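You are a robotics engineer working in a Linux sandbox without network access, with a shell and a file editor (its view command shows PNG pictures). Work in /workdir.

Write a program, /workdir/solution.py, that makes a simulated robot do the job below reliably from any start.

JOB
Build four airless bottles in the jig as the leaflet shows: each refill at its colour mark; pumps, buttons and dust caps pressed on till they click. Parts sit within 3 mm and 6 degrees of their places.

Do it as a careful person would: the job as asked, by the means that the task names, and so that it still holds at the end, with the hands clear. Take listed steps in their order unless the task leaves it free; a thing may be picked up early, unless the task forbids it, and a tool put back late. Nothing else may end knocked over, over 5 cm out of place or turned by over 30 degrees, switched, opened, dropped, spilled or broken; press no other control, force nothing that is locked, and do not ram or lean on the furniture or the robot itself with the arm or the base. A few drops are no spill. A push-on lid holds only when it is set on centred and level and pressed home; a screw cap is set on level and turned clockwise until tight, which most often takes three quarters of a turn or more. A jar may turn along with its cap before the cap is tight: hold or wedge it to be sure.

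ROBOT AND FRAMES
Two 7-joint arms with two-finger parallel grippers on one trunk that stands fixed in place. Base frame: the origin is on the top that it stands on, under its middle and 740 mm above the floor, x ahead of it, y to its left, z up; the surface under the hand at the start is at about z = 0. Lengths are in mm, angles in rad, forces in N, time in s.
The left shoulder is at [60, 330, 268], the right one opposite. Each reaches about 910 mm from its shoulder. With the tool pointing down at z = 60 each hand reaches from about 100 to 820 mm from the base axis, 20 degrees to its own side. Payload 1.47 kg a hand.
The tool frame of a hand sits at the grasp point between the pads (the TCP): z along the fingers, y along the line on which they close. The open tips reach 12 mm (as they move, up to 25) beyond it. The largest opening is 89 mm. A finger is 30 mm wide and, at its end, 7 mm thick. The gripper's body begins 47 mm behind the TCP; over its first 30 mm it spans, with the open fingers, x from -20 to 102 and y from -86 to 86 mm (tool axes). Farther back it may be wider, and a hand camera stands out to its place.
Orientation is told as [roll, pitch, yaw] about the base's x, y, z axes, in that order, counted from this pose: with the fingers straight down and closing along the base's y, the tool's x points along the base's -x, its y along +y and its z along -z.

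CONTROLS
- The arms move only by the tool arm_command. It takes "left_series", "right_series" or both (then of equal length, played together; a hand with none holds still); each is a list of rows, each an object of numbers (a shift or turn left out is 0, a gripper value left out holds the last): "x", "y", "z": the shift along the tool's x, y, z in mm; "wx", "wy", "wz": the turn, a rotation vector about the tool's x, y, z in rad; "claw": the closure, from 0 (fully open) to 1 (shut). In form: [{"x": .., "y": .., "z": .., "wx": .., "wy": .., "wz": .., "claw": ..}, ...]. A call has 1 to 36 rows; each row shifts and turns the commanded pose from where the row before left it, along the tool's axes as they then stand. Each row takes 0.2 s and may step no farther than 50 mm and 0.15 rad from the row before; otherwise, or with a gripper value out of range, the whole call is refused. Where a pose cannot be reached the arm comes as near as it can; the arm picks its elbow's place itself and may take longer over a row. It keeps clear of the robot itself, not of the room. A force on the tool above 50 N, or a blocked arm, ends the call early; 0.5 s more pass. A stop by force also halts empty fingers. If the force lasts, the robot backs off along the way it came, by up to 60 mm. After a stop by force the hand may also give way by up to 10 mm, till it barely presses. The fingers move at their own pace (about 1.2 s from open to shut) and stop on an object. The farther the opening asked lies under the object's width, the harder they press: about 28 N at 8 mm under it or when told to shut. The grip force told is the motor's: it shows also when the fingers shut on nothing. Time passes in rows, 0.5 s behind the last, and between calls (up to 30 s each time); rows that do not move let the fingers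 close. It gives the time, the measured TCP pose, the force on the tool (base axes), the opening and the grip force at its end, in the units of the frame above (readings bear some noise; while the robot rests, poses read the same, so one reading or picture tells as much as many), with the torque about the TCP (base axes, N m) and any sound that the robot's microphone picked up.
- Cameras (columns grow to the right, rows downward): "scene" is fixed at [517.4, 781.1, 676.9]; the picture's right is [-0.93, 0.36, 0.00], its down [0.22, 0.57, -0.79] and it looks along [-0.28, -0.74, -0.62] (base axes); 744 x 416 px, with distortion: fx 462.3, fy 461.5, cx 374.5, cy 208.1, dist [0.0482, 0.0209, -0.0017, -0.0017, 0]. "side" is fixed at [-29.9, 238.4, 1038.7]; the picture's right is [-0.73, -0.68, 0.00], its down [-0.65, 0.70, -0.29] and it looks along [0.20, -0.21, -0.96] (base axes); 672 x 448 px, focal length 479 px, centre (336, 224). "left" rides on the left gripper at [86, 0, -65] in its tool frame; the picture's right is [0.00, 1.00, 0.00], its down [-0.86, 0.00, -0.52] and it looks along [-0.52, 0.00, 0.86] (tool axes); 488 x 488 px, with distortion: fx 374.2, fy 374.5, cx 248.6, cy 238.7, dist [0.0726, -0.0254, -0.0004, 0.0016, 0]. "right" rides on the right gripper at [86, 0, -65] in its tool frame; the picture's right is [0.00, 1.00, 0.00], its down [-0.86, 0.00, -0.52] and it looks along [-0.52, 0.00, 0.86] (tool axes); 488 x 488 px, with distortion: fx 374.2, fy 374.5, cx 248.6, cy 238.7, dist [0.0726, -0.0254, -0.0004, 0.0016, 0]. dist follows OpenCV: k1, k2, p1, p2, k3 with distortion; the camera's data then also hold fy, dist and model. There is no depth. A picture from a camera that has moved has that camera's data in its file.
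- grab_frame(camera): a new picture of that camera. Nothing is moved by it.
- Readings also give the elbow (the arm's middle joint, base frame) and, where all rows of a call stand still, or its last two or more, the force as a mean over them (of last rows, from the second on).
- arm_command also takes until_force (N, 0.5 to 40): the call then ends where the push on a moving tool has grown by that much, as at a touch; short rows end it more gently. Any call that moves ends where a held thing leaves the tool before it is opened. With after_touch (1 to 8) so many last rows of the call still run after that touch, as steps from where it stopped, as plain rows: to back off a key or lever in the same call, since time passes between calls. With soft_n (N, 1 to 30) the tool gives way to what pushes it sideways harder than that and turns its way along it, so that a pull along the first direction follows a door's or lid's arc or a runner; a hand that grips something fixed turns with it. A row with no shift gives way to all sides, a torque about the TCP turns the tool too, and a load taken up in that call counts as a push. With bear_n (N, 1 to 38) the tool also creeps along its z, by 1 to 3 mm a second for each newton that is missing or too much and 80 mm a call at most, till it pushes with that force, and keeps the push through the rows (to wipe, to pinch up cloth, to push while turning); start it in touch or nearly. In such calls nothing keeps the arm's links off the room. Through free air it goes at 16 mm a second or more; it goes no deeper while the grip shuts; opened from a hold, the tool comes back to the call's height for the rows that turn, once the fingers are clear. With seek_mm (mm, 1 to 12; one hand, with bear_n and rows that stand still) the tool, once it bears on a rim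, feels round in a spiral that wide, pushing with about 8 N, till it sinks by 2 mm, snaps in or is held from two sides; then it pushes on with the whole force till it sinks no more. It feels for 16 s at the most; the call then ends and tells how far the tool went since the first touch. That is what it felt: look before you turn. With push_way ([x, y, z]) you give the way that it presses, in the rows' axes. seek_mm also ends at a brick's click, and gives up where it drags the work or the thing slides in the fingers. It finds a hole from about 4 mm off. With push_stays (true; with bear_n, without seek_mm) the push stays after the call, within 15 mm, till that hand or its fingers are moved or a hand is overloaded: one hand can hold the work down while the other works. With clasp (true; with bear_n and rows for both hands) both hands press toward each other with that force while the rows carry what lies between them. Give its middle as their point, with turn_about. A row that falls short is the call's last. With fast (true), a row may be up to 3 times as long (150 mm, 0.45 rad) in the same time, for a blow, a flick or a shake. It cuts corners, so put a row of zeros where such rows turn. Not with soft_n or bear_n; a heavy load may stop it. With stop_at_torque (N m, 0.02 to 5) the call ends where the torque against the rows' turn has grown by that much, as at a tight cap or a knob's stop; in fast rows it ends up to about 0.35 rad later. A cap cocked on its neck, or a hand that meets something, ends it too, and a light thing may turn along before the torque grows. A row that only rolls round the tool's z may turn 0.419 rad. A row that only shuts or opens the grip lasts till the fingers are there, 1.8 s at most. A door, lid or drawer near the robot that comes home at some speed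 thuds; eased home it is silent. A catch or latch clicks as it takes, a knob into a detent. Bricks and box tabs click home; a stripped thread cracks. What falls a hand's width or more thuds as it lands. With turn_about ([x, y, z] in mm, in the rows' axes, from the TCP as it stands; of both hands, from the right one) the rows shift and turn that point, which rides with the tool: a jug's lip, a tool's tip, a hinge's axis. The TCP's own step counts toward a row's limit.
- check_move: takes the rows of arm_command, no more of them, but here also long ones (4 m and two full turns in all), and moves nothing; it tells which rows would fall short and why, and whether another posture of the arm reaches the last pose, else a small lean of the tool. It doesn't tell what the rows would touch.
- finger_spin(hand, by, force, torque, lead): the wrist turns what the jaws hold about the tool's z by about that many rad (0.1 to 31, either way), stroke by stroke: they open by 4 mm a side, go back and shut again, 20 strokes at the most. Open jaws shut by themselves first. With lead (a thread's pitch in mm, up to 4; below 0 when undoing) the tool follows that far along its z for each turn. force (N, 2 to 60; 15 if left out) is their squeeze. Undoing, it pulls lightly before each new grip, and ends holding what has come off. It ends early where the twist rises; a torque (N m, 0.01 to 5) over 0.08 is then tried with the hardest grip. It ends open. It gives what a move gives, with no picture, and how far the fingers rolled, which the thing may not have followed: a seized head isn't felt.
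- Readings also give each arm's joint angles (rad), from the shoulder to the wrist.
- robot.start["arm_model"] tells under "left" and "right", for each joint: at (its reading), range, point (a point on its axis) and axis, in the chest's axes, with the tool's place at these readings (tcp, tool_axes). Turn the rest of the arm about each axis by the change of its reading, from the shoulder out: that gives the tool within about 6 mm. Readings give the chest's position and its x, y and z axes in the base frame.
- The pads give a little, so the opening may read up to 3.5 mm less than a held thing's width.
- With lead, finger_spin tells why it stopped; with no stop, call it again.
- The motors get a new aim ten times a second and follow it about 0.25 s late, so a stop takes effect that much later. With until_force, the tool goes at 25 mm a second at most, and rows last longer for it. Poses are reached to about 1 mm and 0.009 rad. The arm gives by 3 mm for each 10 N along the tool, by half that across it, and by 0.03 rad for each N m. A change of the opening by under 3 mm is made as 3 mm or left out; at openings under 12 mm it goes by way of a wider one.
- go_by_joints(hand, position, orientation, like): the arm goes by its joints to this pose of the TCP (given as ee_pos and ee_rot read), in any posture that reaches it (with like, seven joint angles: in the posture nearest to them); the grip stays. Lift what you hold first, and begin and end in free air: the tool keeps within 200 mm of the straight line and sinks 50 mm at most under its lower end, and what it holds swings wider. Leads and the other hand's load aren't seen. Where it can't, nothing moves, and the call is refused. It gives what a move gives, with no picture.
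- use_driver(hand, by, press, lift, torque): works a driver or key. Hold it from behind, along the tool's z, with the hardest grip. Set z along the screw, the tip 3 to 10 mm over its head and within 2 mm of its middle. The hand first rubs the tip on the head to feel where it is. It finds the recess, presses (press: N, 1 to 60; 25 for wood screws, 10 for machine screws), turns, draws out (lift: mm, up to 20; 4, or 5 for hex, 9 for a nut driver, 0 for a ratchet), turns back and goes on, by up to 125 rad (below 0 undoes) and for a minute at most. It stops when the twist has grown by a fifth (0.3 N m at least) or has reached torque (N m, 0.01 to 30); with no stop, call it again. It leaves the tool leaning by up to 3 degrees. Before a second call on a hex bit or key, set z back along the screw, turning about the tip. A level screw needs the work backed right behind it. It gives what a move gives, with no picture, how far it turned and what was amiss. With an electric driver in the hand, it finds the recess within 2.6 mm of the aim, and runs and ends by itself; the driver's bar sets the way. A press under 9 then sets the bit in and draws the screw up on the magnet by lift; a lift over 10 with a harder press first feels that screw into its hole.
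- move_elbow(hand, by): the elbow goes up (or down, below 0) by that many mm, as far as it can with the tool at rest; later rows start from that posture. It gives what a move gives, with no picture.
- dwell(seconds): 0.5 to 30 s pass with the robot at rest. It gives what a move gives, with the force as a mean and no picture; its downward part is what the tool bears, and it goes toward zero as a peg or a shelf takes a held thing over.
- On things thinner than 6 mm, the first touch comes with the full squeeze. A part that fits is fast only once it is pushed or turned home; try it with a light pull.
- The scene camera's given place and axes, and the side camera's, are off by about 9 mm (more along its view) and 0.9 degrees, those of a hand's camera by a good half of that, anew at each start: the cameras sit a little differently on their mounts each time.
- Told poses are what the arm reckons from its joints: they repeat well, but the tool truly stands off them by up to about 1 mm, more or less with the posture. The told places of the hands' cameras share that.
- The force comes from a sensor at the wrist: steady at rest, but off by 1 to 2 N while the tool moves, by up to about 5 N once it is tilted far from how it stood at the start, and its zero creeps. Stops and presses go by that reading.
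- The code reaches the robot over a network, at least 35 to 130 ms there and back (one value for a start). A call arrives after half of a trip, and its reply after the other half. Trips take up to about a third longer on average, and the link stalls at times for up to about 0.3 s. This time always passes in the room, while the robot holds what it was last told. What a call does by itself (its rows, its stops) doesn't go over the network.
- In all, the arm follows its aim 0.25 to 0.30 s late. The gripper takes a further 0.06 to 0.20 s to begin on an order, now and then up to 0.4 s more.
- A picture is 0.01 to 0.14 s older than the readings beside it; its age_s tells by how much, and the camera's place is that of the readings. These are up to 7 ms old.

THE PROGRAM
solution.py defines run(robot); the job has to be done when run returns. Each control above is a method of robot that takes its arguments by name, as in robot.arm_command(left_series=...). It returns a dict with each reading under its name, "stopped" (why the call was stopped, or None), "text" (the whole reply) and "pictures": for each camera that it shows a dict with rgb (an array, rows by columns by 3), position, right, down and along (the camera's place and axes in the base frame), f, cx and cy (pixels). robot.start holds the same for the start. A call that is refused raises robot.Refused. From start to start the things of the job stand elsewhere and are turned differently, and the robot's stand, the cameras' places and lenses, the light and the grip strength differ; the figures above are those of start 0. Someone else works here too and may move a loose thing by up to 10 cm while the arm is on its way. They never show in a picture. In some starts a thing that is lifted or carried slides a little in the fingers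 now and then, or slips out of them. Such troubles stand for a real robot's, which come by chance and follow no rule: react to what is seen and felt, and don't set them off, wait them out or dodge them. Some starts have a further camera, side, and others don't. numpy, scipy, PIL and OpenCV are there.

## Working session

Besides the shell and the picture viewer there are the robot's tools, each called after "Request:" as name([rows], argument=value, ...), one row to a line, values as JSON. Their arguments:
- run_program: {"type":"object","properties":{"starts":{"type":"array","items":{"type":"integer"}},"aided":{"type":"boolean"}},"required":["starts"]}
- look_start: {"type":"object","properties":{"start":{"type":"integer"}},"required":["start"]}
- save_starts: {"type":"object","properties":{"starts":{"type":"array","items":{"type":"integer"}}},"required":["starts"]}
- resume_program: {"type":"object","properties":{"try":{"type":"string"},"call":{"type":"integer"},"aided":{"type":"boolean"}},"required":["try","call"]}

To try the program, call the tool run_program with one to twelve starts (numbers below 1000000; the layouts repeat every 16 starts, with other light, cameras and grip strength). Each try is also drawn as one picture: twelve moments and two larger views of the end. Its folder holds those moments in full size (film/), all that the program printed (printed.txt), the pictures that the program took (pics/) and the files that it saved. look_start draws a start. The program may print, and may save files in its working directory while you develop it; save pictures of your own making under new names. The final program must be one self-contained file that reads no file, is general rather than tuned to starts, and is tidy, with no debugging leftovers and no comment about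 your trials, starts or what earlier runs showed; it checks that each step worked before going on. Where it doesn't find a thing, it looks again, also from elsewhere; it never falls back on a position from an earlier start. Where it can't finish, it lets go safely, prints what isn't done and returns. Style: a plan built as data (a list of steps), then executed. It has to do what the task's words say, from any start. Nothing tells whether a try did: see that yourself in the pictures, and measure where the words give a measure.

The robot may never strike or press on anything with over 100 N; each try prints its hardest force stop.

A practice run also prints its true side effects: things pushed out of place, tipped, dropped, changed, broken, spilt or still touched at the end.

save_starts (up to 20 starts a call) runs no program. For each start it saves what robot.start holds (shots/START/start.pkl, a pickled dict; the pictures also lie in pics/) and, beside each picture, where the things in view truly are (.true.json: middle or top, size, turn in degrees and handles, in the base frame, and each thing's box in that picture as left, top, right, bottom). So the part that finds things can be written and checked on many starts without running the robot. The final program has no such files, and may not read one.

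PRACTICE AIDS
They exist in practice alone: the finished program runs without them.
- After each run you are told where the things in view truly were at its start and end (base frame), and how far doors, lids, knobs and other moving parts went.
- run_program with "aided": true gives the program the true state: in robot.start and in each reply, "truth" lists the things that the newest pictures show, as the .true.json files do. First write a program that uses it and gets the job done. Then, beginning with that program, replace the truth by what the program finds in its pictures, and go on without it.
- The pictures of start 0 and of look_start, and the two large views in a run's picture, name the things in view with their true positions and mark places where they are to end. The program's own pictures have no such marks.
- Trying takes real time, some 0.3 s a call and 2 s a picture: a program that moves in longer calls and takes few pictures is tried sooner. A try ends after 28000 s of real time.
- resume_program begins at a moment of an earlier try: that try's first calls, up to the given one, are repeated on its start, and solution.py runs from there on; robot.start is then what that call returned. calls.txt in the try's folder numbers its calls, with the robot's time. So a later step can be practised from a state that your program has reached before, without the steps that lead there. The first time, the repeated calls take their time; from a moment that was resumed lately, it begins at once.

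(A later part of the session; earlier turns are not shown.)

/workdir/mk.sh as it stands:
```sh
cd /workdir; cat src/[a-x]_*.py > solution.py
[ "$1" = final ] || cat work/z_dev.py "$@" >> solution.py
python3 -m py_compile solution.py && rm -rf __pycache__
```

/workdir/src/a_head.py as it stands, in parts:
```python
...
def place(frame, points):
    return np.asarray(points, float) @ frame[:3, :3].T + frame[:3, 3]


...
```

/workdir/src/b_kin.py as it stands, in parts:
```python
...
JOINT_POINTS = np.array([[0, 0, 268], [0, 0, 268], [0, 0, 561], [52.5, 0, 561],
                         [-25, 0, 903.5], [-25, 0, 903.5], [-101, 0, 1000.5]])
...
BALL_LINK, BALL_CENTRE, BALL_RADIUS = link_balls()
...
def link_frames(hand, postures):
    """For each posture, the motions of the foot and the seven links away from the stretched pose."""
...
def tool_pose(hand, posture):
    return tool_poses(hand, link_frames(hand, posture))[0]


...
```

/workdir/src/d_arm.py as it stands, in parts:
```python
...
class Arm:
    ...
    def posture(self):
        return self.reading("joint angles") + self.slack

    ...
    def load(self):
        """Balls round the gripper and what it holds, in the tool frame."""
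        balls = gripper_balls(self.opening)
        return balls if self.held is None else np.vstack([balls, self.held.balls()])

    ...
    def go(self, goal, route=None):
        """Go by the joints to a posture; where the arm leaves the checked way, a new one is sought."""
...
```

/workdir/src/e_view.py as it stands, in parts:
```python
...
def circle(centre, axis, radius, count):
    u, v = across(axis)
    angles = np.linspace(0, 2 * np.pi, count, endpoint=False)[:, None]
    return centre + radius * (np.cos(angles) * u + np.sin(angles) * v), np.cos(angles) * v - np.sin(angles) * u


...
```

```bash
cd /workdir && python3 - <<'EOF'
import glob, json, numpy as np
fs = sorted(glob.glob('runs/035_start216/pics/*.json'), key=lambda p: int(p.split('/')[-1].split('_')[0]))
print(' | '.join(f"{f.split('/')[-1][:-5]} {np.round(json.load(open(f))['position']).astype(int).tolist()}" for f in fs if 395 < int(f.split('/')[-1].split('_')[0]) < 620))
EOF
```

```text
399_right [152, -191, 165] | 409_right [-59, -435, 206] | 417_right [78, -441, 206] | 424_right [-110, -468, 186] | 436_left [99, 57, 205] | 439_left [385, 146, 205] | 441_left [286, -42, 205] | 446_left [291, 326, 236] | 448_left [270, 326, 183] | 458_left [461, 149, 338] | 460_left [300, 149, 339] | 462_left [140, 150, 339] | 464_left [140, 310, 340] | 466_left [301, 310, 339] | 468_left [461, 310, 338] | 470_left [460, 470, 337] | 472_left [301, 470, 339] | 475_left [141, 470, 340] | 480_right [140, -330, 341] | 484_right [300, -329, 341] | 486_right [460, -329, 340] | 489_right [460, -168, 340] | 491_right [299, -169, 340] | 493_right [139, -170, 340] | 495_right [139, -10, 341] | 497_right [300, -9, 340] | 499_right [460, -9, 341] | 504_left [266, 116, 168] | 507_left [-19, 108, 168] | 513_left [155, 269, 195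] | 531_left [461, 150, 338] | 533_left [300, 149, 338] | 535_left [140, 150, 339] | 537_left [139, 310, 339] | 539_left [301, 309, 339] | 541_left [461, 310, 338] | 543_left [461, 471, 338] | 545_left [300, 470, 339] | 548_left [141, 469, 339] | 555_right [140, -329, 340] | 558_right [300, -329, 341] | 560_right [460, -328, 340] | 563_right [461, -169, 341] | 565_right [301, -169, 341] | 567_right [139, -170, 340] | 569_right [139, -9, 341] | 571_right [300, -9, 340] | 573_right [460, -9, 340] | 578_left [266, 116, 168] | 581_left [-19, 109, 168] | 587_left [154, 269, 195] | 593_right [249, -3, 164] | 597_right [30, -26, 211] | 603_right [152, -190, 164] | 615_right [-129, -400, 164]
```

```bash
cd /workdir
cat > solution.py <<'EOF'
def run(robot):
    s = robot.start
    print(s.get('stopped'), {k: s[k] for k in s if 'joint' in k or 'elbow' in k or 'ee_pos' in k or 'ft_' in k})
EOF
grep -n "look_round\|< take_stock" runs/036_start216/out.txt | sed -n 1,40p | cut -c1-150; n=$(grep -n "< take_stock" runs/036_start216/out.txt | sed -n 2p | cut -d: -f1); sed -n "$n,$((n+18))p" runs/036_start216/out.txt | cut -c1-120
```

```text
6:[  86   98.6]  > look_round  [122.07 156.08  22.08] [-0.35 -0.    0.94]
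7:[  99  143.4]  < look_round []  0.4s
12:[  99  143.4]  > look_round  [106.63 -49.16  16.56] [-1. -0. -0.]
13:[ 112  165.0]  < look_round []  0.2s
18:[ 112  165.0]  > look_round  [   0.09 -474.27   16.6 ] [-0.78  0.62  0.  ]
19:[ 112  165.0]  < look_round []  9.5s
24:[ 112  165.0] < take_stock None 
286:[ 299  437.2]   > look_round  [122.13 156.    21.92] [-0.35  0.    0.94]
287:[ 313  466.4]   < look_round []  0.3s
292:[ 313  466.4]   > look_round  [   6.35 -468.34   16.49] [-0.47 -0.88 -0.  ]
293:[ 313  466.4]   < look_round []  19.9s
298:[ 313  466.4]   > look_round  [106.63 -48.96  16.47] [-1.   -0.01  0.  ]
299:[ 327  512.9]   < look_round []  0.2s
304:[ 327  512.9]  < take_stock None 
319:[ 327  512.9]  > look_round  [240.9  100.79  59.6 ]
320:[ 340  531.1]  < look_round []  0.2s
344:[ 397  600.7]   > look_round  [122.1  155.92  21.64] [-0.36 -0.01  0.93]
345:[ 411  631.0]   < look_round []  0.4s
350:[ 411  631.0]   > look_round  [   6.52 -471.11   16.49] [-0.47 -0.88 -0.  ]
356:[ 460  715.2]   < look_round []  13.8s
361:[ 460  715.2]   > look_round  [106.65 -49.02  16.38] [-1. -0.  0.]
362:[ 487  774.7]   < look_round []  18.6s
367:[ 487  774.7]  < take_stock None 
382:[ 487  774.7]  > look_round  [240.9  100.79  59.6 ]
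383:[ 500  792.6]  < look_round []  0.2s
407:[ 557  863.5]   > look_round  [121.98 156.07  21.64] [-0.36 -0.01  0.93]
408:[ 570  891.2]   < look_round []  0.4s
413:[ 570  891.2]   > look_round  [106.6  -49.13  16.33] [-1.   -0.01  0.  ]
414:[ 585  917.2]   < look_round []  0.3s
419:[ 585  917.2]   > look_round  [   1.04 -479.56   16.49] [-0.48 -0.88 -0.  ]
420:[ 610  952.8]   < look_round []  6.2s
425:[ 610  952.8]   > look_round  [ 649.17 -158.3    16.6 ] [0. 1. 0.]
426:[ 610  952.8]   < look_round []  0.1s
431:[ 610  952.8]  < take_stock None 
447:[ 610  952.8]  > look_round  [240.9  100.79  59.6 ]
448:[ 626  976.9]  < look_round []  1.7s
472:[ 682 1047.0]   > look_round  [122.03 156.1   21.54] [-0.35 -0.01  0.94]
473:[ 695 1075.9]   < look_round []  0.4s
478:[ 695 1075.9]   > look_round  [   6.97 -467.55   16.49] [-0.48 -0.88 -0.  ]
479:[ 716 1116.1]   < look_round []  8.4s
[ 327  512.9]  < take_stock None 
        refill[318.7 347.8  49.6]pink(0.87)
        refill[164.8 375.9  49.6]green(0.85)
        pump[353.4 -18.3  27.8](0.77)
        pump[387.6  81.8  27.8](0.76)
        pump[414.5 -13.1  27.8](0.75)
        pump[122.1 155.7  21.9][-0.36  0.    0.93](0.77)
        button[ 444.4 -184.    18.3](0.90)
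        button[ 294.4 -252.    18.3](0.89)
        button[ 277.3 -324.7   18.3](0.89)
        button[150.   91.9  18.3](0.81)
        dust cap[ 372.4 -298.    26.4](0.84)
        dust cap[ 450.2 -313.    26.4](0.81)
        dust cap[ 320.4 -162.3   26.4](0.79)
        dust cap[106.6 -49.1  16.4][-1.   -0.01  0.  ](0.65) 29.4s
[ 327  512.9]  > look_round  [240.9  100.79  59.6 ]
[ 340  531.1]  < look_round []  0.2s
[ 340  531.1]  > find_on_seat refill[240.9 100.8  59.6]green(0.00) [] 
[ 340  531.1]  < find_on_seat None  0.2s
```

Request:
resume_program(try="runs/035_start216", call=477)

```text
start 216: the program ran to its end; ended at 733 s after 0 calls; force stops 0; side effects: none; picture: runs/037_start216/film.png
truly, at the start (base frame, mm): outer shell middle [219.0, 421.0, 47.0], turned -16.0 degrees; serum refill middle [318.0, 348.0, 50.0], turned 36.0 degrees; outer shell middle [310.0, 219.0, 47.0], turned -72.0 degrees; serum refill middle [164.0, 376.0, 50.0], turned -50.0 degrees; outer shell middle [378.0, 182.0, 47.0], turned -137.0 degrees; serum refill middle [424.0, 339.0, 50.0], turned 100.0 degrees; outer shell middle [222.0, 285.0, 47.0], turned -132.0 degrees; serum refill middle [274.0, 345.0, 50.0], turned -90.0 degrees; airless pump middle [121.0, 156.0, 23.0], turned 15.0 degrees; push button middle [149.0, 92.0, 19.0], turned -99.0 degrees; dust cap middle [105.0, -49.0, 16.0], turned -90.0 degrees; airless pump middle [353.0, -18.0, 28.0], turned 5.0 degrees; push button middle [294.0, -252.0, 19.0], turned -104.0 degrees; dust cap middle [320.0, -162.0, 27.0], turned -3.0 degrees; airless pump middle [414.0, -13.0, 28.0], turned 140.0 degrees; push button middle [277.0, -325.0, 19.0], turned 162.0 degrees
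truly, at the end (base frame, mm): outer shell middle [240.0, 163.0, 53.0], turned -31.0 degrees; serum refill middle [318.0, 348.0, 50.0], turned 36.0 degrees; outer shell middle [240.0, 38.0, 53.0], turned -103.0 degrees; serum refill middle [164.0, 376.0, 50.0], turned -50.0 degrees; outer shell middle [240.0, -24.0, 53.0], turned -46.0 degrees; serum refill middle [240.0, 39.0, 60.0], turned 22.0 degrees; outer shell middle [241.0, 101.0, 53.0], turned 138.0 degrees; serum refill middle [239.0, -23.0, 60.0], turned -104.0 degrees; airless pump middle [121.0, 156.0, 23.0], turned 15.0 degrees; push button middle [149.0, 92.0, 19.0], turned -99.0 degrees; dust cap middle [105.0, -49.0, 16.0], turned -90.0 degrees; airless pump middle [353.0, -18.0, 28.0], turned 5.0 degrees; push button middle [294.0, -252.0, 19.0], turned -104.0 degrees; dust cap middle [320.0, -162.0, 27.0], turned -3.0 degrees; airless pump middle [414.0, -13.0, 28.0], turned 140.0 degrees; push button middle [277.0, -325.0, 19.0], turned 162.0 degrees
None {'left_ee_pos': [310.5, 345.8, 469.4], 'left_ee_rot': [0.005, 0.0, 0.526], 'left_ft_force': [-0.1, -0.3, 0.6], 'left_torque': [0.04, -0.02, 0.04], 'left_grip_width': 44.5, 'left_gripper_force': 0.0, 'left_joint angles': [0.508, -0.665, -0.284, 1.868, -0.19, 1.916, -2.4], 'left_elbow': [-56.0, 411.3, 529.9], 'right_ee_pos': [141.2, -394.1, 468.2], 'right_ft_force': [-0.2, -0.4, 0.6], 'right_joint angles': [-1.227, -1.141, 0.735, 2.189, -0.435, 2.087, 2.786], 'right_elbow': [9.1, -83.0, 426.0]}
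```

Request:
resume_program(try="runs/035_start216", call=478)

```text
start 216: the program ran to its end; ended at 738 s after 0 calls; force stops 0; side effects: pressed on wallx- with the arm or base; picture: runs/038_start216/film.png
truly, at the start (base frame, mm): outer shell middle [219.0, 421.0, 47.0], turned -16.0 degrees; serum refill middle [318.0, 348.0, 50.0], turned 36.0 degrees; outer shell middle [310.0, 219.0, 47.0], turned -72.0 degrees; serum refill middle [164.0, 376.0, 50.0], turned -50.0 degrees; outer shell middle [378.0, 182.0, 47.0], turned -137.0 degrees; serum refill middle [424.0, 339.0, 50.0], turned 100.0 degrees; outer shell middle [222.0, 285.0, 47.0], turned -132.0 degrees; serum refill middle [274.0, 345.0, 50.0], turned -90.0 degrees; airless pump middle [121.0, 156.0, 23.0], turned 15.0 degrees; push button middle [149.0, 92.0, 19.0], turned -99.0 degrees; dust cap middle [105.0, -49.0, 16.0], turned -90.0 degrees; airless pump middle [353.0, -18.0, 28.0], turned 5.0 degrees; push button middle [294.0, -252.0, 19.0], turned -104.0 degrees; dust cap middle [320.0, -162.0, 27.0], turned -3.0 degrees; airless pump middle [414.0, -13.0, 28.0], turned 140.0 degrees; push button middle [277.0, -325.0, 19.0], turned 162.0 degrees
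truly, at the end (base frame, mm): outer shell middle [240.0, 163.0, 53.0], turned -31.0 degrees; serum refill middle [318.0, 348.0, 50.0], turned 36.0 degrees; outer shell middle [240.0, 38.0, 53.0], turned -103.0 degrees; serum refill middle [164.0, 376.0, 50.0], turned -50.0 degrees; outer shell middle [240.0, -24.0, 53.0], turned -46.0 degrees; serum refill middle [240.0, 39.0, 60.0], turned 22.0 degrees; outer shell middle [241.0, 101.0, 53.0], turned 138.0 degrees; serum refill middle [239.0, -23.0, 60.0], turned -104.0 degrees; airless pump middle [121.0, 156.0, 23.0], turned 15.0 degrees; push button middle [149.0, 92.0, 19.0], turned -99.0 degrees; dust cap middle [105.0, -49.0, 16.0], turned -90.0 degrees; airless pump middle [353.0, -18.0, 28.0], turned 5.0 degrees; push button middle [294.0, -252.0, 19.0], turned -104.0 degrees; dust cap middle [320.0, -162.0, 27.0], turned -3.0 degrees; airless pump middle [414.0, -13.0, 28.0], turned 140.0 degrees; push button middle [277.0, -325.0, 19.0], turned 162.0 degrees
stopped (right hand): the arm was blocked (forearm on something outside); the commanded pose is now the measured one {'left_ee_pos': [310.5, 344.9, 469.1], 'left_ee_rot': [0.007, 0.0, 0.526], 'left_ft_force': [0.1, -0.3, 0.6], 'left_torque': [0.03, 0.02, 0.02], 'left_grip_width': 44.5, 'left_gripper_force': 0.0, 'left_joint angles': [0.508, -0.665, -0.283, 1.869, -0.188, 1.916, -2.396], 'left_elbow': [-56.0, 411.3, 529.9], 'right_ee_pos': [44.3, -303.6, 447.5], 'right_ft_force': [-0.4, -0.6, 0.8], 'right_joint angles': [0.522, -1.028, -0.319, 2.201, 0.387, 2.524, 0.515], 'right_elbow': [-126.9, -456.0, 462.0]}
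```

```bash
cd /workdir && bash mk.sh final
cat > work/t_like.py <<'EOF'
exec(open('/workdir/work/env.py').read())
R=[]
for f in sorted(glob.glob('/workdir/runs/*/go.pkl')):
    G=pickle.load(open(f,'rb'))
    last={}
    for n,h,like,got in G:
        R.append((f.split('/')[-2],n,h,np.array(like),np.array(got),last.get(h))); last[h]=np.array(got)
print(len(R), len({r[0] for r in R}))
dev=np.array([abs(r[3]-r[4]).max() for r in R])
print(np.histogram(dev,[0,.02,.05,.1,.2,.4,.8,9])[0])
def feats(h,q):
    fr=link_frames(h,q); links=fr[:,BALL_LINK]
    c=(np.einsum("nbij,bj->nbi", links[..., :3, :3], BALL_CENTRE) + links[..., :3, 3])[0]
    mast=np.hypot(c[:,0]+20+0.2*c[:,2],c[:,1])-BALL_RADIUS
    return place(fr[0,3],JOINT_POINTS[3]).round(), place(fr[0,5],JOINT_POINTS[5]).round(), tool_pose(h,q)[:3,3].round(), mast[BALL_LINK>1].min().round(), (c[:,0]-BALL_RADIUS).min().round()
for r,d in zip(R,dev):
    if d>0.2: print(r[0],r[1],r[2][0],'like',r[3],'got',r[4],*feats(r[2],r[3]))
q=np.array([-1.227,-1.141,0.735,2.189,-0.435,2.087,2.786]); print(*feats('right',q))
q=np.array([0.522, -1.028, -0.319, 2.201, 0.387, 2.524, 0.515]); print(*feats('right',q))
fr=link_frames('right',q); links=fr[:,BALL_LINK]
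c=(np.einsum("nbij,bj->nbi", links[..., :3, :3], BALL_CENTRE) + links[..., :3, 3])[0]; print('min y',(c[:,1]-BALL_RADIUS).min())
L=np.array([r[3] for r in R]); print('j2 hist',np.histogram(L[:,1],[-2.1,-1.4,-1.2,-1.1,-1,-.9,-.8,-.7,0,2.1])[0])
pickle.dump(R,open('/workdir/work/like.pkl','wb'))
EOF
python3 work/t_like.py; grep -c REFUSED runs/036_start216/out.txt; grep REFUSED runs/036_start216/out.txt | cut -c1-420 | head -8
```

```text
9057 25
[5216 2507  969  301   56    6    2]
029_start29 76 r like [ 0.2  -0.04  0.23  2.28 -0.02  1.04  1.84] got [ 0.48 -0.03 -0.04  2.28 -0.03  1.04  1.85] [  97. -310.  563.] [ 384. -177.  409.] [ 422. -165.  154.] 235.0 -11.0
029_start29 170 r like [-0.07 -0.03  0.59  1.94  0.39  1.82 -1.41] got [ 0.24 -0.03  0.28  1.94  0.38  1.81 -1.41] [  96. -303.  562.] [ 399. -131.  520.] [294. -83. 289.] 242.0 6.0
029_start29 494 r like [ 0.27  0.05  0.19  2.07 -0.04  1.   -2.3 ] got [ 0.01  0.05  0.45  2.07 -0.06  1.   -2.28] [ 121. -303.  558.] [ 420. -156.  446.] [ 495. -125.  201.] 235.0 -12.0
029_start29 592 r like [ 0.79  0.04  0.39  1.8   0.04  1.11 -1.74] got [ 0.53  0.05  0.66  1.8   0.01  1.11 -1.72] [  88. -273.  559.] [222.  51. 543.] [259. 167. 315.] 241.0 -42.0
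029_start29 609 r like [-0.02 -0.06  0.39  1.86  0.23  1.16 -2.31] got [ 0.2  -0.05  0.18  1.86  0.22  1.16 -2.3 ] [  92. -310.  563.] [ 419. -182.  557.] [ 515. -102.  331.] 241.0 2.0
029_start33 591 r like [-0.32 -0.01  0.43  2.36  0.05  0.65 -0.2 ] got [-0.02 -0.01  0.13  2.36  0.05  0.65 -0.2 ] [ 109. -323.  562.] [ 406. -291.  377.] [ 517. -276.  144.] 253.0 6.0
029_start33 691 r like [-0.25  0.06 -0.06  2.23  0.01  0.86  2.3 ] got [-0.05  0.07 -0.27  2.22  0.02  0.86  2.29] [ 127. -351.  557.] [ 420. -448.  391.] [ 492. -471.  144.] 250.0 6.0
029_start34 13 l like [ 0.51 -0.02  0.26  2.3   0.27  1.03 -1.14] got [ 0.78 -0.02 -0.01  2.3   0.26  1.02 -1.13] [ 92. 297. 562.] [315.  81. 398.] [311.  22. 146.] 235.0 -29.0
029_start34 14 l like [ 0.3   0.01  0.65  2.19 -0.02  1.04 -0.08] got [ 0.85  0.01  0.1   2.19 -0.01  1.03 -0.08] [ 94. 286. 560.] [280.  24. 420.] [311. -17. 167.] 234.0 -14.0
029_start34 59 r like [ 1.15 -0.07  0.08  2.13 -0.1   1.12 -1.16] got [ 0.93 -0.07  0.3   2.12 -0.08  1.12 -1.17] [  69. -298.  564.] [181.  22. 472.] [221.  79. 223.] 229.0 -59.0
029_start34 675 r like [ 0.54 -0.05 -0.08  2.19 -0.02  0.99  0.34] got [ 0.3  -0.05  0.16  2.2  -0.01  0.99  0.34] [  94. -314.  563.] [ 390. -168.  442.] [ 459. -136.  196.] 235.0 -33.0
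029_start35 357 r like [ 1.36  0.04  0.1   2.25 -0.4   0.91 -1.51] got [ 1.05  0.05  0.41  2.24 -0.42  0.92 -1.5 ] [  68. -265.  558.] [100.  42. 391.] [164. 104. 149.] 134.0 -61.0
029_start61 250 l like [ 0.49 -0.04 -0.97  2.39 -0.24  1.57  2.35] got [ 0.22 -0.03 -0.7   2.39 -0.23  1.57  2.34] [ 97. 359. 562.] [362. 491. 372.] [233. 482. 148.] 234.0 -29.0
029_start61 421 r like [ 0.29  0.05  0.16  2.07 -0.04  1.01 -1.97] got [ 0.04  0.06  0.42  2.07 -0.06  1.01 -1.96] [ 122. -303.  558.] [ 420. -156.  446.] [ 495. -125.  200.] 234.0 -13.0
030_start36 99 r like [ 1.31  0.03 -0.06  2.14  0.    0.97  1.77] got [ 1.05  0.04  0.2   2.14 -0.01  0.97  1.77] [  79. -271.  559.] [183.  38. 429.] [207. 111. 182.] 225.0 -60.0
030_start37 569 r like [ 0.96  0.01  0.11  1.98 -0.    1.14 -1.93] got [ 0.72  0.02  0.36  1.98 -0.01  1.15 -1.93] [  88. -280.  560.] [253.  21. 490.] [290.  88. 243.] 247.0 -50.0
030_start37 705 r like [ 0.91  0.02  0.16  1.98 -0.    1.14  0.02] got [ 0.65  0.01  0.42  1.99 -0.01  1.14  0.03] [  88. -280.  560.] [253.  21. 488.] [290.  88. 242.] 245.0 -48.0
030_start39 11 l like [ 0.4   0.05  0.54  2.16 -0.04  1.04 -0.08] got [ 0.73  0.04  0.21  2.16 -0.02  1.04 -0.09] [103. 282. 559.] [291.  20. 420.] [322. -21. 167.] 234.0 -20.0
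030_start39 667 r like [-0.02 -0.02 -0.06  2.32  0.    0.84 -0.86] got [ 0.29 -0.02 -0.37  2.32 -0.01  0.84 -0.85] [ 107. -334.  562.] [ 412. -359.  391.] [ 488. -365.  144.] 241.0 6.0
030_start42 12 l like [ 1.64 -0.03 -0.65  2.23 -0.06  1.03 -0.32] got [ 1.28 -0.03 -0.29  2.24 -0.05  1.02 -0.33] [ 90. 295. 562.] [264.  26. 420.] [298. -15. 167.] 287.0 -62.0
030_start42 25 l like [ 1.12  0.06 -0.19  1.94 -0.3   1.59  2.56] got [ 0.9   0.06  0.03  1.94 -0.31  1.59  2.57] [100. 271. 557.] [306.  -3. 485.] [348.  69. 241.] 255.0 -55.0
030_start42 426 r like [ 0.28  0.06  0.03  2.2  -0.1   1.11 -0.36] got [ 0.05  0.06  0.26  2.2  -0.11  1.11 -0.34] [ 126. -310.  558.] [ 425. -214.  400.] [ 448. -226.  143.] 234.0 -13.0
030_start47 11 l like [1.01 0.07 0.03 2.13 0.03 1.04 0.28] got [0.8  0.07 0.25 2.12 0.01 1.05 0.3 ] [ 97. 268. 557.] [261. -11. 420.] [282. -59. 167.] 250.0 -52.0
030_start47 526 r like [-0.1   0.03  0.46  2.3  -0.21  1.01 -0.6 ] got [ 0.14  0.03  0.22  2.3  -0.21  1.   -0.6 ] [ 119. -313.  559.] [ 401. -204.  380.] [ 439. -224.  125.] 243.0 6.0
030_start77 77 r like [-0.27 -1.07  0.48  1.95 -0.24  1.99 -2.81] got [ 0.06 -0.93  0.45  1.93 -0.36  2.07 -2.56] [-160. -245.  449.] [  70. -140.  693.] [ 192. -287.  518.] 149.0 -213.0
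030_start77 201 r like [-0.42 -0.97  0.25  1.97  0.45  1.6  -2.06] got [ 0.09 -0.9   0.13  2.    0.14  1.49 -1.76] [-130. -231.  475.] [ 123. -250.  718.] [ 314. -226.  545.] 149.0 -201.0
030_start77 1026 r like [ 0.42  0.03  0.11  1.96  0.01  1.48 -0.35] got [ 0.68  0.03 -0.15  1.96  0.01  1.48 -0.36] [ 112. -300.  559.] [ 410. -125.  493.] [ 402. -126.  235.] 234.0 -22.0
031_start36 281 l like [ 0.16  0.05  0.02  2.08  0.03  1.34 -0.07] got [ 0.39  0.05 -0.21  2.08  0.04  1.34 -0.08] [126. 318. 558.] [452. 257. 443.] [443. 252. 185.] 236.0 -5.0
031_start36 761 r like [ 0.14  0.02 -0.07  2.13 -0.25  1.05 -0.4 ] got [ 0.35  0.02 -0.28  2.13 -0.24  1.05 -0.4 ] [ 118. -325.  560.] [ 446. -302.  437.] [ 512. -341.  190.] 237.0 -3.0
031_start36 762 r like [ 0.03 -0.03 -0.08  2.12 -0.32  1.15  0.29] got [ 0.28 -0.03 -0.33  2.13 -0.33  1.15  0.29] [ 104. -333.  562.] [ 439. -351.  459.] [ 492. -414.  214.] 239.0 1.0
031_start36 854 r like [ 1.07  0.03 -0.17  2.35 -0.36  0.75 -1.48] got [ 0.81  0.03  0.09  2.35 -0.37  0.75 -1.47] [  97. -280.  559.] [280. -52. 365.] [364. -11. 124.] 252.0 -54.0
031_start36 885 r like [ 0.83 -0.02  0.05  2.42 -0.37  0.68 -1.68] got [ 0.59 -0.02  0.29  2.42 -0.36  0.68 -1.68] [  89. -294.  562.] [274. -72. 362.] [362. -21. 125.] 242.0 -45.0
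031_start36 1204 r like [ 1.04  0.02  0.03  1.98 -0.    1.14 -0.76] got [ 0.74  0.02  0.33  1.98 -0.01  1.14 -0.76] [  88. -280.  560.] [253.  22. 489.] [290.  88. 242.] 251.0 -53.0
031_start38 213 l like [ 0.1  -0.01  0.14  2.05  0.07  0.97 -0.05] got [ 0.38 -0.01 -0.14  2.05  0.07  0.97 -0.05] [109. 318. 561.] [440. 237. 475.] [541. 200. 240.] 237.0 -2.0
031_start46 461 r like [ 0.6  -0.02  0.12  2.18  0.    0.98  0.74] got [ 0.38 -0.02  0.33  2.18  0.01  0.98  0.73] [  95. -299.  562.] [343. -85. 434.] [400. -35. 187.] 236.0 -34.0
031_start46 462 r like [ 0.96  0.02  0.11  1.98 -0.    1.15  2.19] got [ 0.56  0.02  0.52  1.98 -0.01  1.15  2.2 ] [  88. -280.  560.] [253.  23. 490.] [289.  89. 243.] 247.0 -50.0
031_start48 302 r like [-0.14 -0.03  0.55  2.48 -0.18  0.46 -2.6 ] got [ 0.06 -0.02  0.35  2.48 -0.2   0.46 -2.59] [ 100. -308.  562.] [ 355. -201.  346.] [ 479. -159.  123.] 245.0 6.0
031_start48 779 r like [ 1.04  0.01  0.03  1.98 -0.    1.14 -0.76] got [ 0.84  0.02  0.23  1.98 -0.01  1.15 -0.76] [  87. -280.  560.] [252.  22. 489.] [289.  88. 242.] 251.0 -53.0
031_start77 58 r like [ 0.71  0.05  0.07  1.95  0.1   1.31 -2.3 ] got [ 0.4   0.05  0.38  1.95  0.08  1.31 -2.29] [ 108. -285.  558.] [353. -44. 487.] [363.  -3. 232.] 238.0 -38.0
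031_start77 80 r like [ 0.12 -0.    0.19  2.28  0.01  1.08 -1.74] got [ 0.48 -0.01 -0.17  2.29  0.    1.07 -1.74] [ 109. -314.  561.] [ 404. -219.  397.] [ 425. -211.  139.] 237.0 -2.0
031_start77 443 r like [ 0.41  0.05  0.17  2.   -0.12  1.09 -2.42] got [ 0.19  0.05  0.39  2.   -0.14  1.1  -2.4 ] [ 118. -295.  558.] [ 402. -109.  468.] [476. -84. 222.] 234.0 -21.0
031_start77 682 r like [ 1.89 -0.12 -0.71  2.1  -0.09  1.13  2.53] got [ 1.69 -0.1  -0.52  2.1  -0.06  1.13  2.51] [  91. -315.  564.] [215.   5. 489.] [241.  77. 242.] 266.0 -58.0
031_start93 564 r like [ 0.34 -0.06  0.49  2.45 -0.33  0.71 -1.56] got [ 0.54 -0.06  0.29  2.45 -0.35  0.72 -1.55] [  78. -297.  563.] [277. -87. 364.] [366. -49. 125.] 234.0 -22.0
031_start93 758 r like [ 0.97 -0.03  0.09  2.39  1.63  0.04 -1.46] got [ 0.74 -0.03  0.32  2.38  1.66  0.04 -1.49] [  80. -292.  562.] [226. -33. 375.] [369.  87. 196.] 248.0 -52.0
032_start1 823 r like [-0.55  0.01  0.65  2.37 -0.1   0.63  0.48] got [-0.07  0.01  0.16  2.37 -0.1   0.63  0.49] [ 114. -326.  561.] [ 405. -297.  367.] [ 514. -294.  133.] 266.0 6.0
032_start1 1204 r like [ 0.62  0.04  0.05  2.31 -0.3   0.91 -1.  ] got [ 0.37  0.04  0.3   2.31 -0.31  0.91 -0.99] [ 110. -291.  559.] [ 343. -105.  374.] [ 410. -106.  124.] 236.0 -34.0
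032_start12 760 r like [-0.17 -0.04 -0.01  2.34  0.    0.83 -0.44] got [ 0.12 -0.03 -0.3   2.34 -0.01  0.84 -0.43] [ 101. -337.  563.] [ 402. -391.  390.] [ 477. -404.  143.] 246.0 6.0
032_start12 844 r like [ 0.13  0.03  0.33  2.12 -0.01  1.    2.3 ] got [-0.14  0.03  0.6   2.12 -0.02  1.    2.31] [ 115. -305.  559.] [ 410. -157.  438.] [ 477. -122.  190.] 237.0 -3.0
032_start2 12 l like [ 0.5   0.02  0.45  2.19 -0.02  1.04 -0.08] got [ 0.75  0.01  0.2   2.19 -0.02  1.03 -0.08] [ 95. 285. 560.] [281.  22. 420.] [312. -18. 167.] 235.0 -27.0
032_start4 95 r like [ 1.19  0.03  0.06  2.14 -0.    0.97  0.99] got [ 0.87  0.04  0.38  2.14 -0.02  0.97  1.  ] [  80. -271.  559.] [183.  39. 429.] [207. 111. 182.] 226.0 -57.0
032_start4 110 r like [ 0.17 -0.01 -0.08  2.23 -0.07  1.2   0.4 ] got [ 0.4  -0.01 -0.31  2.23 -0.07  1.2   0.4 ] [ 109. -326.  562.] [ 428. -298.  417.] [ 436. -312.  160.] 236.0 -6.0
032_start4 345 l like [-0.19 -0.05  0.04  2.21  0.    0.98  0.11] got [ 0.04 -0.05 -0.18  2.21 -0.01  0.98  0.13] [ 98. 335. 563.] [421. 384. 435.] [496. 395. 188.] 247.0 5.0
032_start4 1239 l like [0.65 0.04 0.1  2.17 0.11 1.16 0.4 ] got [0.46 0.05 0.3  2.17 0.1  1.16 0.41] [108. 286. 558.] [341.  65. 416.] [338.  35. 159.] 237.0 -35.0
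032_start4 1405 r like [-0.38  0.03  0.28  2.32  0.02  0.74  2.72] got [-0.1   0.03 -0.01  2.32  0.03  0.74  2.71] [ 121. -339.  559.] [ 417. -370.  372.] [ 504. -375.  129.] 257.0 6.0
032_start7 11 l like [ 0.44 -0.02  0.32  2.3   0.26  1.03 -1.14] got [ 0.91 -0.02 -0.13  2.29  0.25  1.03 -1.13] [ 93. 296. 562.] [318.  81. 398.] [315.  23. 146.] 234.0 -25.0
032_start7 797 r like [-0.35 -0.04  0.44  2.4  -0.27  0.9  -1.  ] got [-0.08 -0.04  0.17  2.4  -0.29  0.9  -0.99] [ 101. -321.  563.] [ 396. -298.  374.] [ 451. -337.  125.] 255.0 6.0
032_start7 938 r like [-0.02 -0.03  0.08  1.76 -0.06  1.19  0.63] got [ 0.25 -0.03 -0.18  1.77 -0.07  1.19  0.64] [ 104. -326.  562.] [ 454. -304.  583.] [ 581. -307.  358.] 241.0 5.0
032_start7 1095 r like [-0.02 -0.02 -0.06  2.32 -0.    0.84 -0.34] got [ 0.3  -0.02 -0.38  2.32 -0.02  0.84 -0.33] [ 107. -334.  562.] [ 412. -358.  390.] [ 488. -364.  143.] 241.0 5.0
032_start7 1168 l like [ 0.55  0.06  0.24  2.03 -0.03  1.26 -0.63] got [ 0.78  0.05  0.    2.03 -0.02  1.25 -0.64] [111. 284. 558.] [348.  45. 458.] [369.  28. 201.] 235.0 -30.0
033_start4 396 r like [ 0.48 -0.01  0.16  2.14  0.    1.01 -0.15] got [ 0.28 -0.01  0.37  2.15  0.    1.   -0.15] [  99. -300.  561.] [ 363. -100.  444.] [424. -54. 197.] 234.0 -26.0
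036_start216 419 r like [-1.11 -1.18  0.64  2.03  0.29  1.26 -0.6 ] got [-0.68 -0.91  0.6   2.04 -0.16  1.23 -0.23] [-25. -88. 419.] [ 239. -159.  640.] [ 406. -330.  543.] 66.0 -123.0
036_start216 422 r like [-2.04 -1.88  0.26  2.52  0.22  0.87  0.36] got [-0.5  -1.24  0.45  2.4  -1.22  1.72  1.46] [204. -73. 226.] [ 200. -231.  540.] [ 122. -461.  626.] 162.0 6.0
036_start216 434 r like [-0.56 -1.78 -0.42  2.84  0.02  1.53  0.36] got [-0.91 -1.63 -0.35  2.83  0.25  1.58  0.04] [-202. -190.  255.] [ -18. -393.  474.] [ 191. -419.  324.] 148.0 -285.0
036_start216 465 r like [-1.71 -1.54  0.56  2.5  -0.86  1.42  0.36] got [-0.87 -1.02  0.48  2.42 -1.25  2.19  0.72] [127. -45. 323.] [ 235. -299.  540.] [  33. -455.  580.] 109.0 6.0
[  9. -83. 425.] [ 289. -220.  588.] [ 141. -394.  468.] 88.0 -88.0
[-127. -457.  462.] [ 164. -406.  652.] [  44. -304.  447.] 235.0 -190.0
min y -577.2105197324802
j2 hist [  35   55   52  166  245  461  623 5862 1558]
5
[ 433  677.9] REFUSED go_by_joints it found no way there; nothing moved {'left': array([ 0.51, -0.67, -0.29,  1.87, -0.19,  1.91, -2.4 ]), 'right': array([-0.59, -1.61, -0.36,  2.81,  0.02,  1.52,  0.22])} right [-0.6  -1.92 -0.47  2.87  0.06  1.53  0.44] [ 188.2  -407.6   336.96]
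[ 434  679.1] REFUSED go_by_joints it found no way there; nothing moved {'left': array([ 0.51, -0.67, -0.29,  1.87, -0.19,  1.91, -2.4 ]), 'right': array([-0.91, -1.63, -0.35,  2.83,  0.25,  1.58,  0.04])} right [-0.6  -1.92 -0.47  2.87  0.06  1.53  0.44] [ 188.2  -407.6   336.96]
[ 434  679.1] REFUSED go_by_joints it found no way there; nothing moved {'left': array([ 0.51, -0.67, -0.29,  1.87, -0.19,  1.91, -2.4 ]), 'right': array([-0.91, -1.63, -0.35,  2.83,  0.25,  1.58,  0.04])} right [-0.58 -1.85 -0.45  2.85  0.04  1.53  0.4 ] [ 189.5  -413.69  330.38]
[ 434  679.1] REFUSED go_by_joints it found no way there; nothing moved {'left': array([ 0.51, -0.67, -0.29,  1.87, -0.19,  1.91, -2.4 ]), 'right': array([-0.91, -1.63, -0.35,  2.83,  0.25,  1.58,  0.04])} right [-0.57 -1.81 -0.44  2.85  0.03  1.53  0.38] [ 190.14 -416.6   327.12]
[ 434  679.1] REFUSED go_by_joints it found no way there; nothing moved {'left': array([ 0.51, -0.67, -0.29,  1.87, -0.19,  1.91, -2.4 ]), 'right': array([-0.91, -1.63, -0.35,  2.83,  0.25,  1.58,  0.04])} right [-0.57 -1.79 -0.43  2.84  0.02  1.53  0.37] [ 190.46 -418.02  325.5 ]
```

```bash
cd /workdir && cat > work/t_like2.py <<'EOF'
exec(open('/workdir/work/env.py').read())
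R=pickle.load(open('/workdir/work/like.pkl','rb'))
def el(h,q):
    fr=link_frames('right',q); return np.r_[place(fr[0,3],JOINT_POINTS[3]), place(fr[0,5],JOINT_POINTS[5]), tool_pose('right',q)[:3,3]]
A=np.array([np.r_[el(r[2],r[3]), np.linalg.norm((el(r[2],r[3])-el(r[2],r[4]))[:3]), r[3], r[2]=='right'] for r in R])
print(np.histogram(A[:,9],[0,5,10,15,20,30,45,70,999])[0])
for r,a in zip(R,A):
    if a[9]>28: print(r[0],r[1],r[2][0],a[:10].round(),r[3])
im=np.full((900,1500,3),255,np.uint8)
for a in A[np.argsort(A[:,9])]:
    bad=a[9]>28; col=(0,0,255) if bad else (200,120,0) if a[-1] else (0,160,0); r=5 if bad else 1
    cv2.circle(im,(int(300+a[0]),int(-a[1])),r,col,-1)
    cv2.circle(im,(int(1000+a[3]*.7),int(900-a[5])),r,col,-1)
    cv2.circle(im,(int(350+a[10]*100),int(780+a[11]*50)),r,col,-1)
cv2.imwrite('/workdir/work/m.png',im)
import collections
print(collections.Counter((r[0][4:],r[2][0]) for r in R if r[3][1]<-1.0))
EOF
python3 work/t_like2.py
```

```text
[8242  598  132   39   28   11    1    6]
030_start36 309 l [-232. -273.  250.   54. -475.  285.  257. -423.  134.   30.] [-0.37 -1.65 -1.47  3.12 -0.82  1.23  2.09]
030_start37 96 r [ 326. -425.  363.  112. -146.  379.  115. -113.  123.   34.] [ 2.64 -1.34 -1.01  2.87 -1.08  1.71 -0.44]
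030_start37 98 r [ 239. -366.  503.   13. -108.  580.  186.  -56.  395.   29.] [ 2.79 -0.81 -0.56  2.28 -1.1   2.23 -0.38]
030_start77 77 r [-160. -245.  449.   70. -140.  693.  192. -287.  518.   83.] [-0.27 -1.07  0.48  1.95 -0.24  1.99 -2.81]
030_start77 201 r [-130. -231.  475.  123. -250.  718.  314. -226.  545.  110.] [-0.42 -0.97  0.25  1.97  0.45  1.6  -2.06]
031_start48 343 l [-234. -368.  294.   88. -481.  378.  162. -425.  137.   37.] [-0.01 -1.59 -0.94  2.97 -0.69  1.73  3.  ]
036_start216 98 l [  92. -617.  341.  134. -270.  379.  131. -184.  136.   32.] [ 1.58 -1.47 -0.57  3.12 -0.55  1.45  2.84]
036_start216 245 l [ -39. -610.  291.  202. -409.  447.  205. -375.  191.   29.] [ 1.11 -1.63 -0.73  2.79 -0.7   2.07  0.38]
036_start216 312 l [  92. -617.  341.  134. -270.  379.  131. -184.  136.   31.] [ 1.58 -1.47 -0.57  3.12 -0.56  1.45  2.84]
036_start216 343 l [ -39. -610.  290.  202. -409.  447.  205. -375.  191.   30.] [ 1.11 -1.63 -0.73  2.79 -0.7   2.07  0.38]
036_start216 410 l [  98. -617.  337.  135. -270.  379.  130. -184.  136.   33.] [ 1.6  -1.48 -0.59  3.12 -0.57  1.46  2.88]
036_start216 419 r [ -25.  -88.  419.  239. -159.  640.  406. -330.  543.  123.] [-1.11 -1.18  0.64  2.03  0.29  1.26 -0.6 ]
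036_start216 422 r [ 204.  -73.  226.  200. -231.  540.  122. -461.  626.  421.] [-2.04 -1.88  0.26  2.52  0.22  0.87  0.36]
036_start216 427 r [  -8. -116.  464.  315. -228.  546.  337. -472.  465.   59.] [-1.09 -0.96  0.84  2.26 -0.51  1.36  1.15]
036_start216 434 r [-202. -190.  255.  -18. -393.  474.  191. -419.  324.  114.] [-0.56 -1.78 -0.42  2.84  0.02  1.53  0.36]
036_start216 465 r [ 127.  -45.  323.  235. -299.  540.   33. -455.  580.  257.] [-1.71 -1.54  0.56  2.5  -0.86  1.42  0.36]
036_start216 503 l [ -39. -610.  290.  202. -409.  447.  205. -375.  191.   29.] [ 1.11 -1.63 -0.73  2.79 -0.7   2.07  0.38]
036_start216 568 l [  37. -601.  389.  161. -274.  420.  182. -200.  173.   30.] [ 1.39 -1.31 -0.5   2.97 -0.49  1.46  2.51]
036_start216 569 l [  98. -617.  337.  135. -270.  379.  130. -184.  136.   31.] [ 1.6  -1.49 -0.59  3.12 -0.57  1.46  2.88]
036_start216 629 l [ -39. -610.  290.  202. -409.  447.  205. -375.  191.   29.] [ 1.11 -1.63 -0.74  2.79 -0.7   2.07  0.38]
036_start216 693 l [  49. -613.  359.  138. -277.  408.  184. -179.  174.   28.] [ 1.45 -1.42 -0.45  3.04 -0.57  1.4   2.21]
036_start216 694 l [  98. -617.  336.  135. -271.  379.  130. -184.  135.   32.] [ 1.6  -1.49 -0.59  3.12 -0.57  1.46  2.88]
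036_start216 719 r [ 118.  -53.  359.  120. -381.  482.   -5. -469.  273.   30.] [-1.72 -1.43  0.3   2.84 -0.2   1.62 -1.92]
036_start216 755 l [ -39. -610.  290.  202. -409.  447.  205. -375.  191.   28.] [ 1.11 -1.63 -0.73  2.79 -0.7   2.07  0.38]
036_start216 820 l [  92. -617.  342.  134. -270.  379.  130. -183.  135.   32.] [ 1.58 -1.47 -0.57  3.12 -0.56  1.45  2.84]
036_start216 872 l [ -39. -610.  290.  202. -409.  447.  205. -375.  191.   29.] [ 1.11 -1.63 -0.74  2.79 -0.7   2.07  0.38]
Counter({('start216', 'r'): 76, ('start216', 'l'): 42, ('start2', 'l'): 29, ('start4', 'r'): 23, ('start4', 'l'): 22, ('start77', 'l'): 20, ('start93', 'l'): 13, ('start29', 'l'): 12, ('start61', 'l'): 11, ('start45', 'l'): 10, ('start48', 'l'): 10, ('start2', 'r'): 10, ('start1', 'r'): 6, ('start36', 'l'): 5, ('start37', 'l'): 3, ('start34', 'l'): 2, ('start42', 'r'): 2, ('start47', 'r'): 2, ('start38', 'r'): 2, ('start12', 'l'): 2, ('start7', 'r'): 2, ('start33', 'r'): 1, ('start37', 'r'): 1, ('start77', 'r'): 1, ('start48', 'r'): 1})
```

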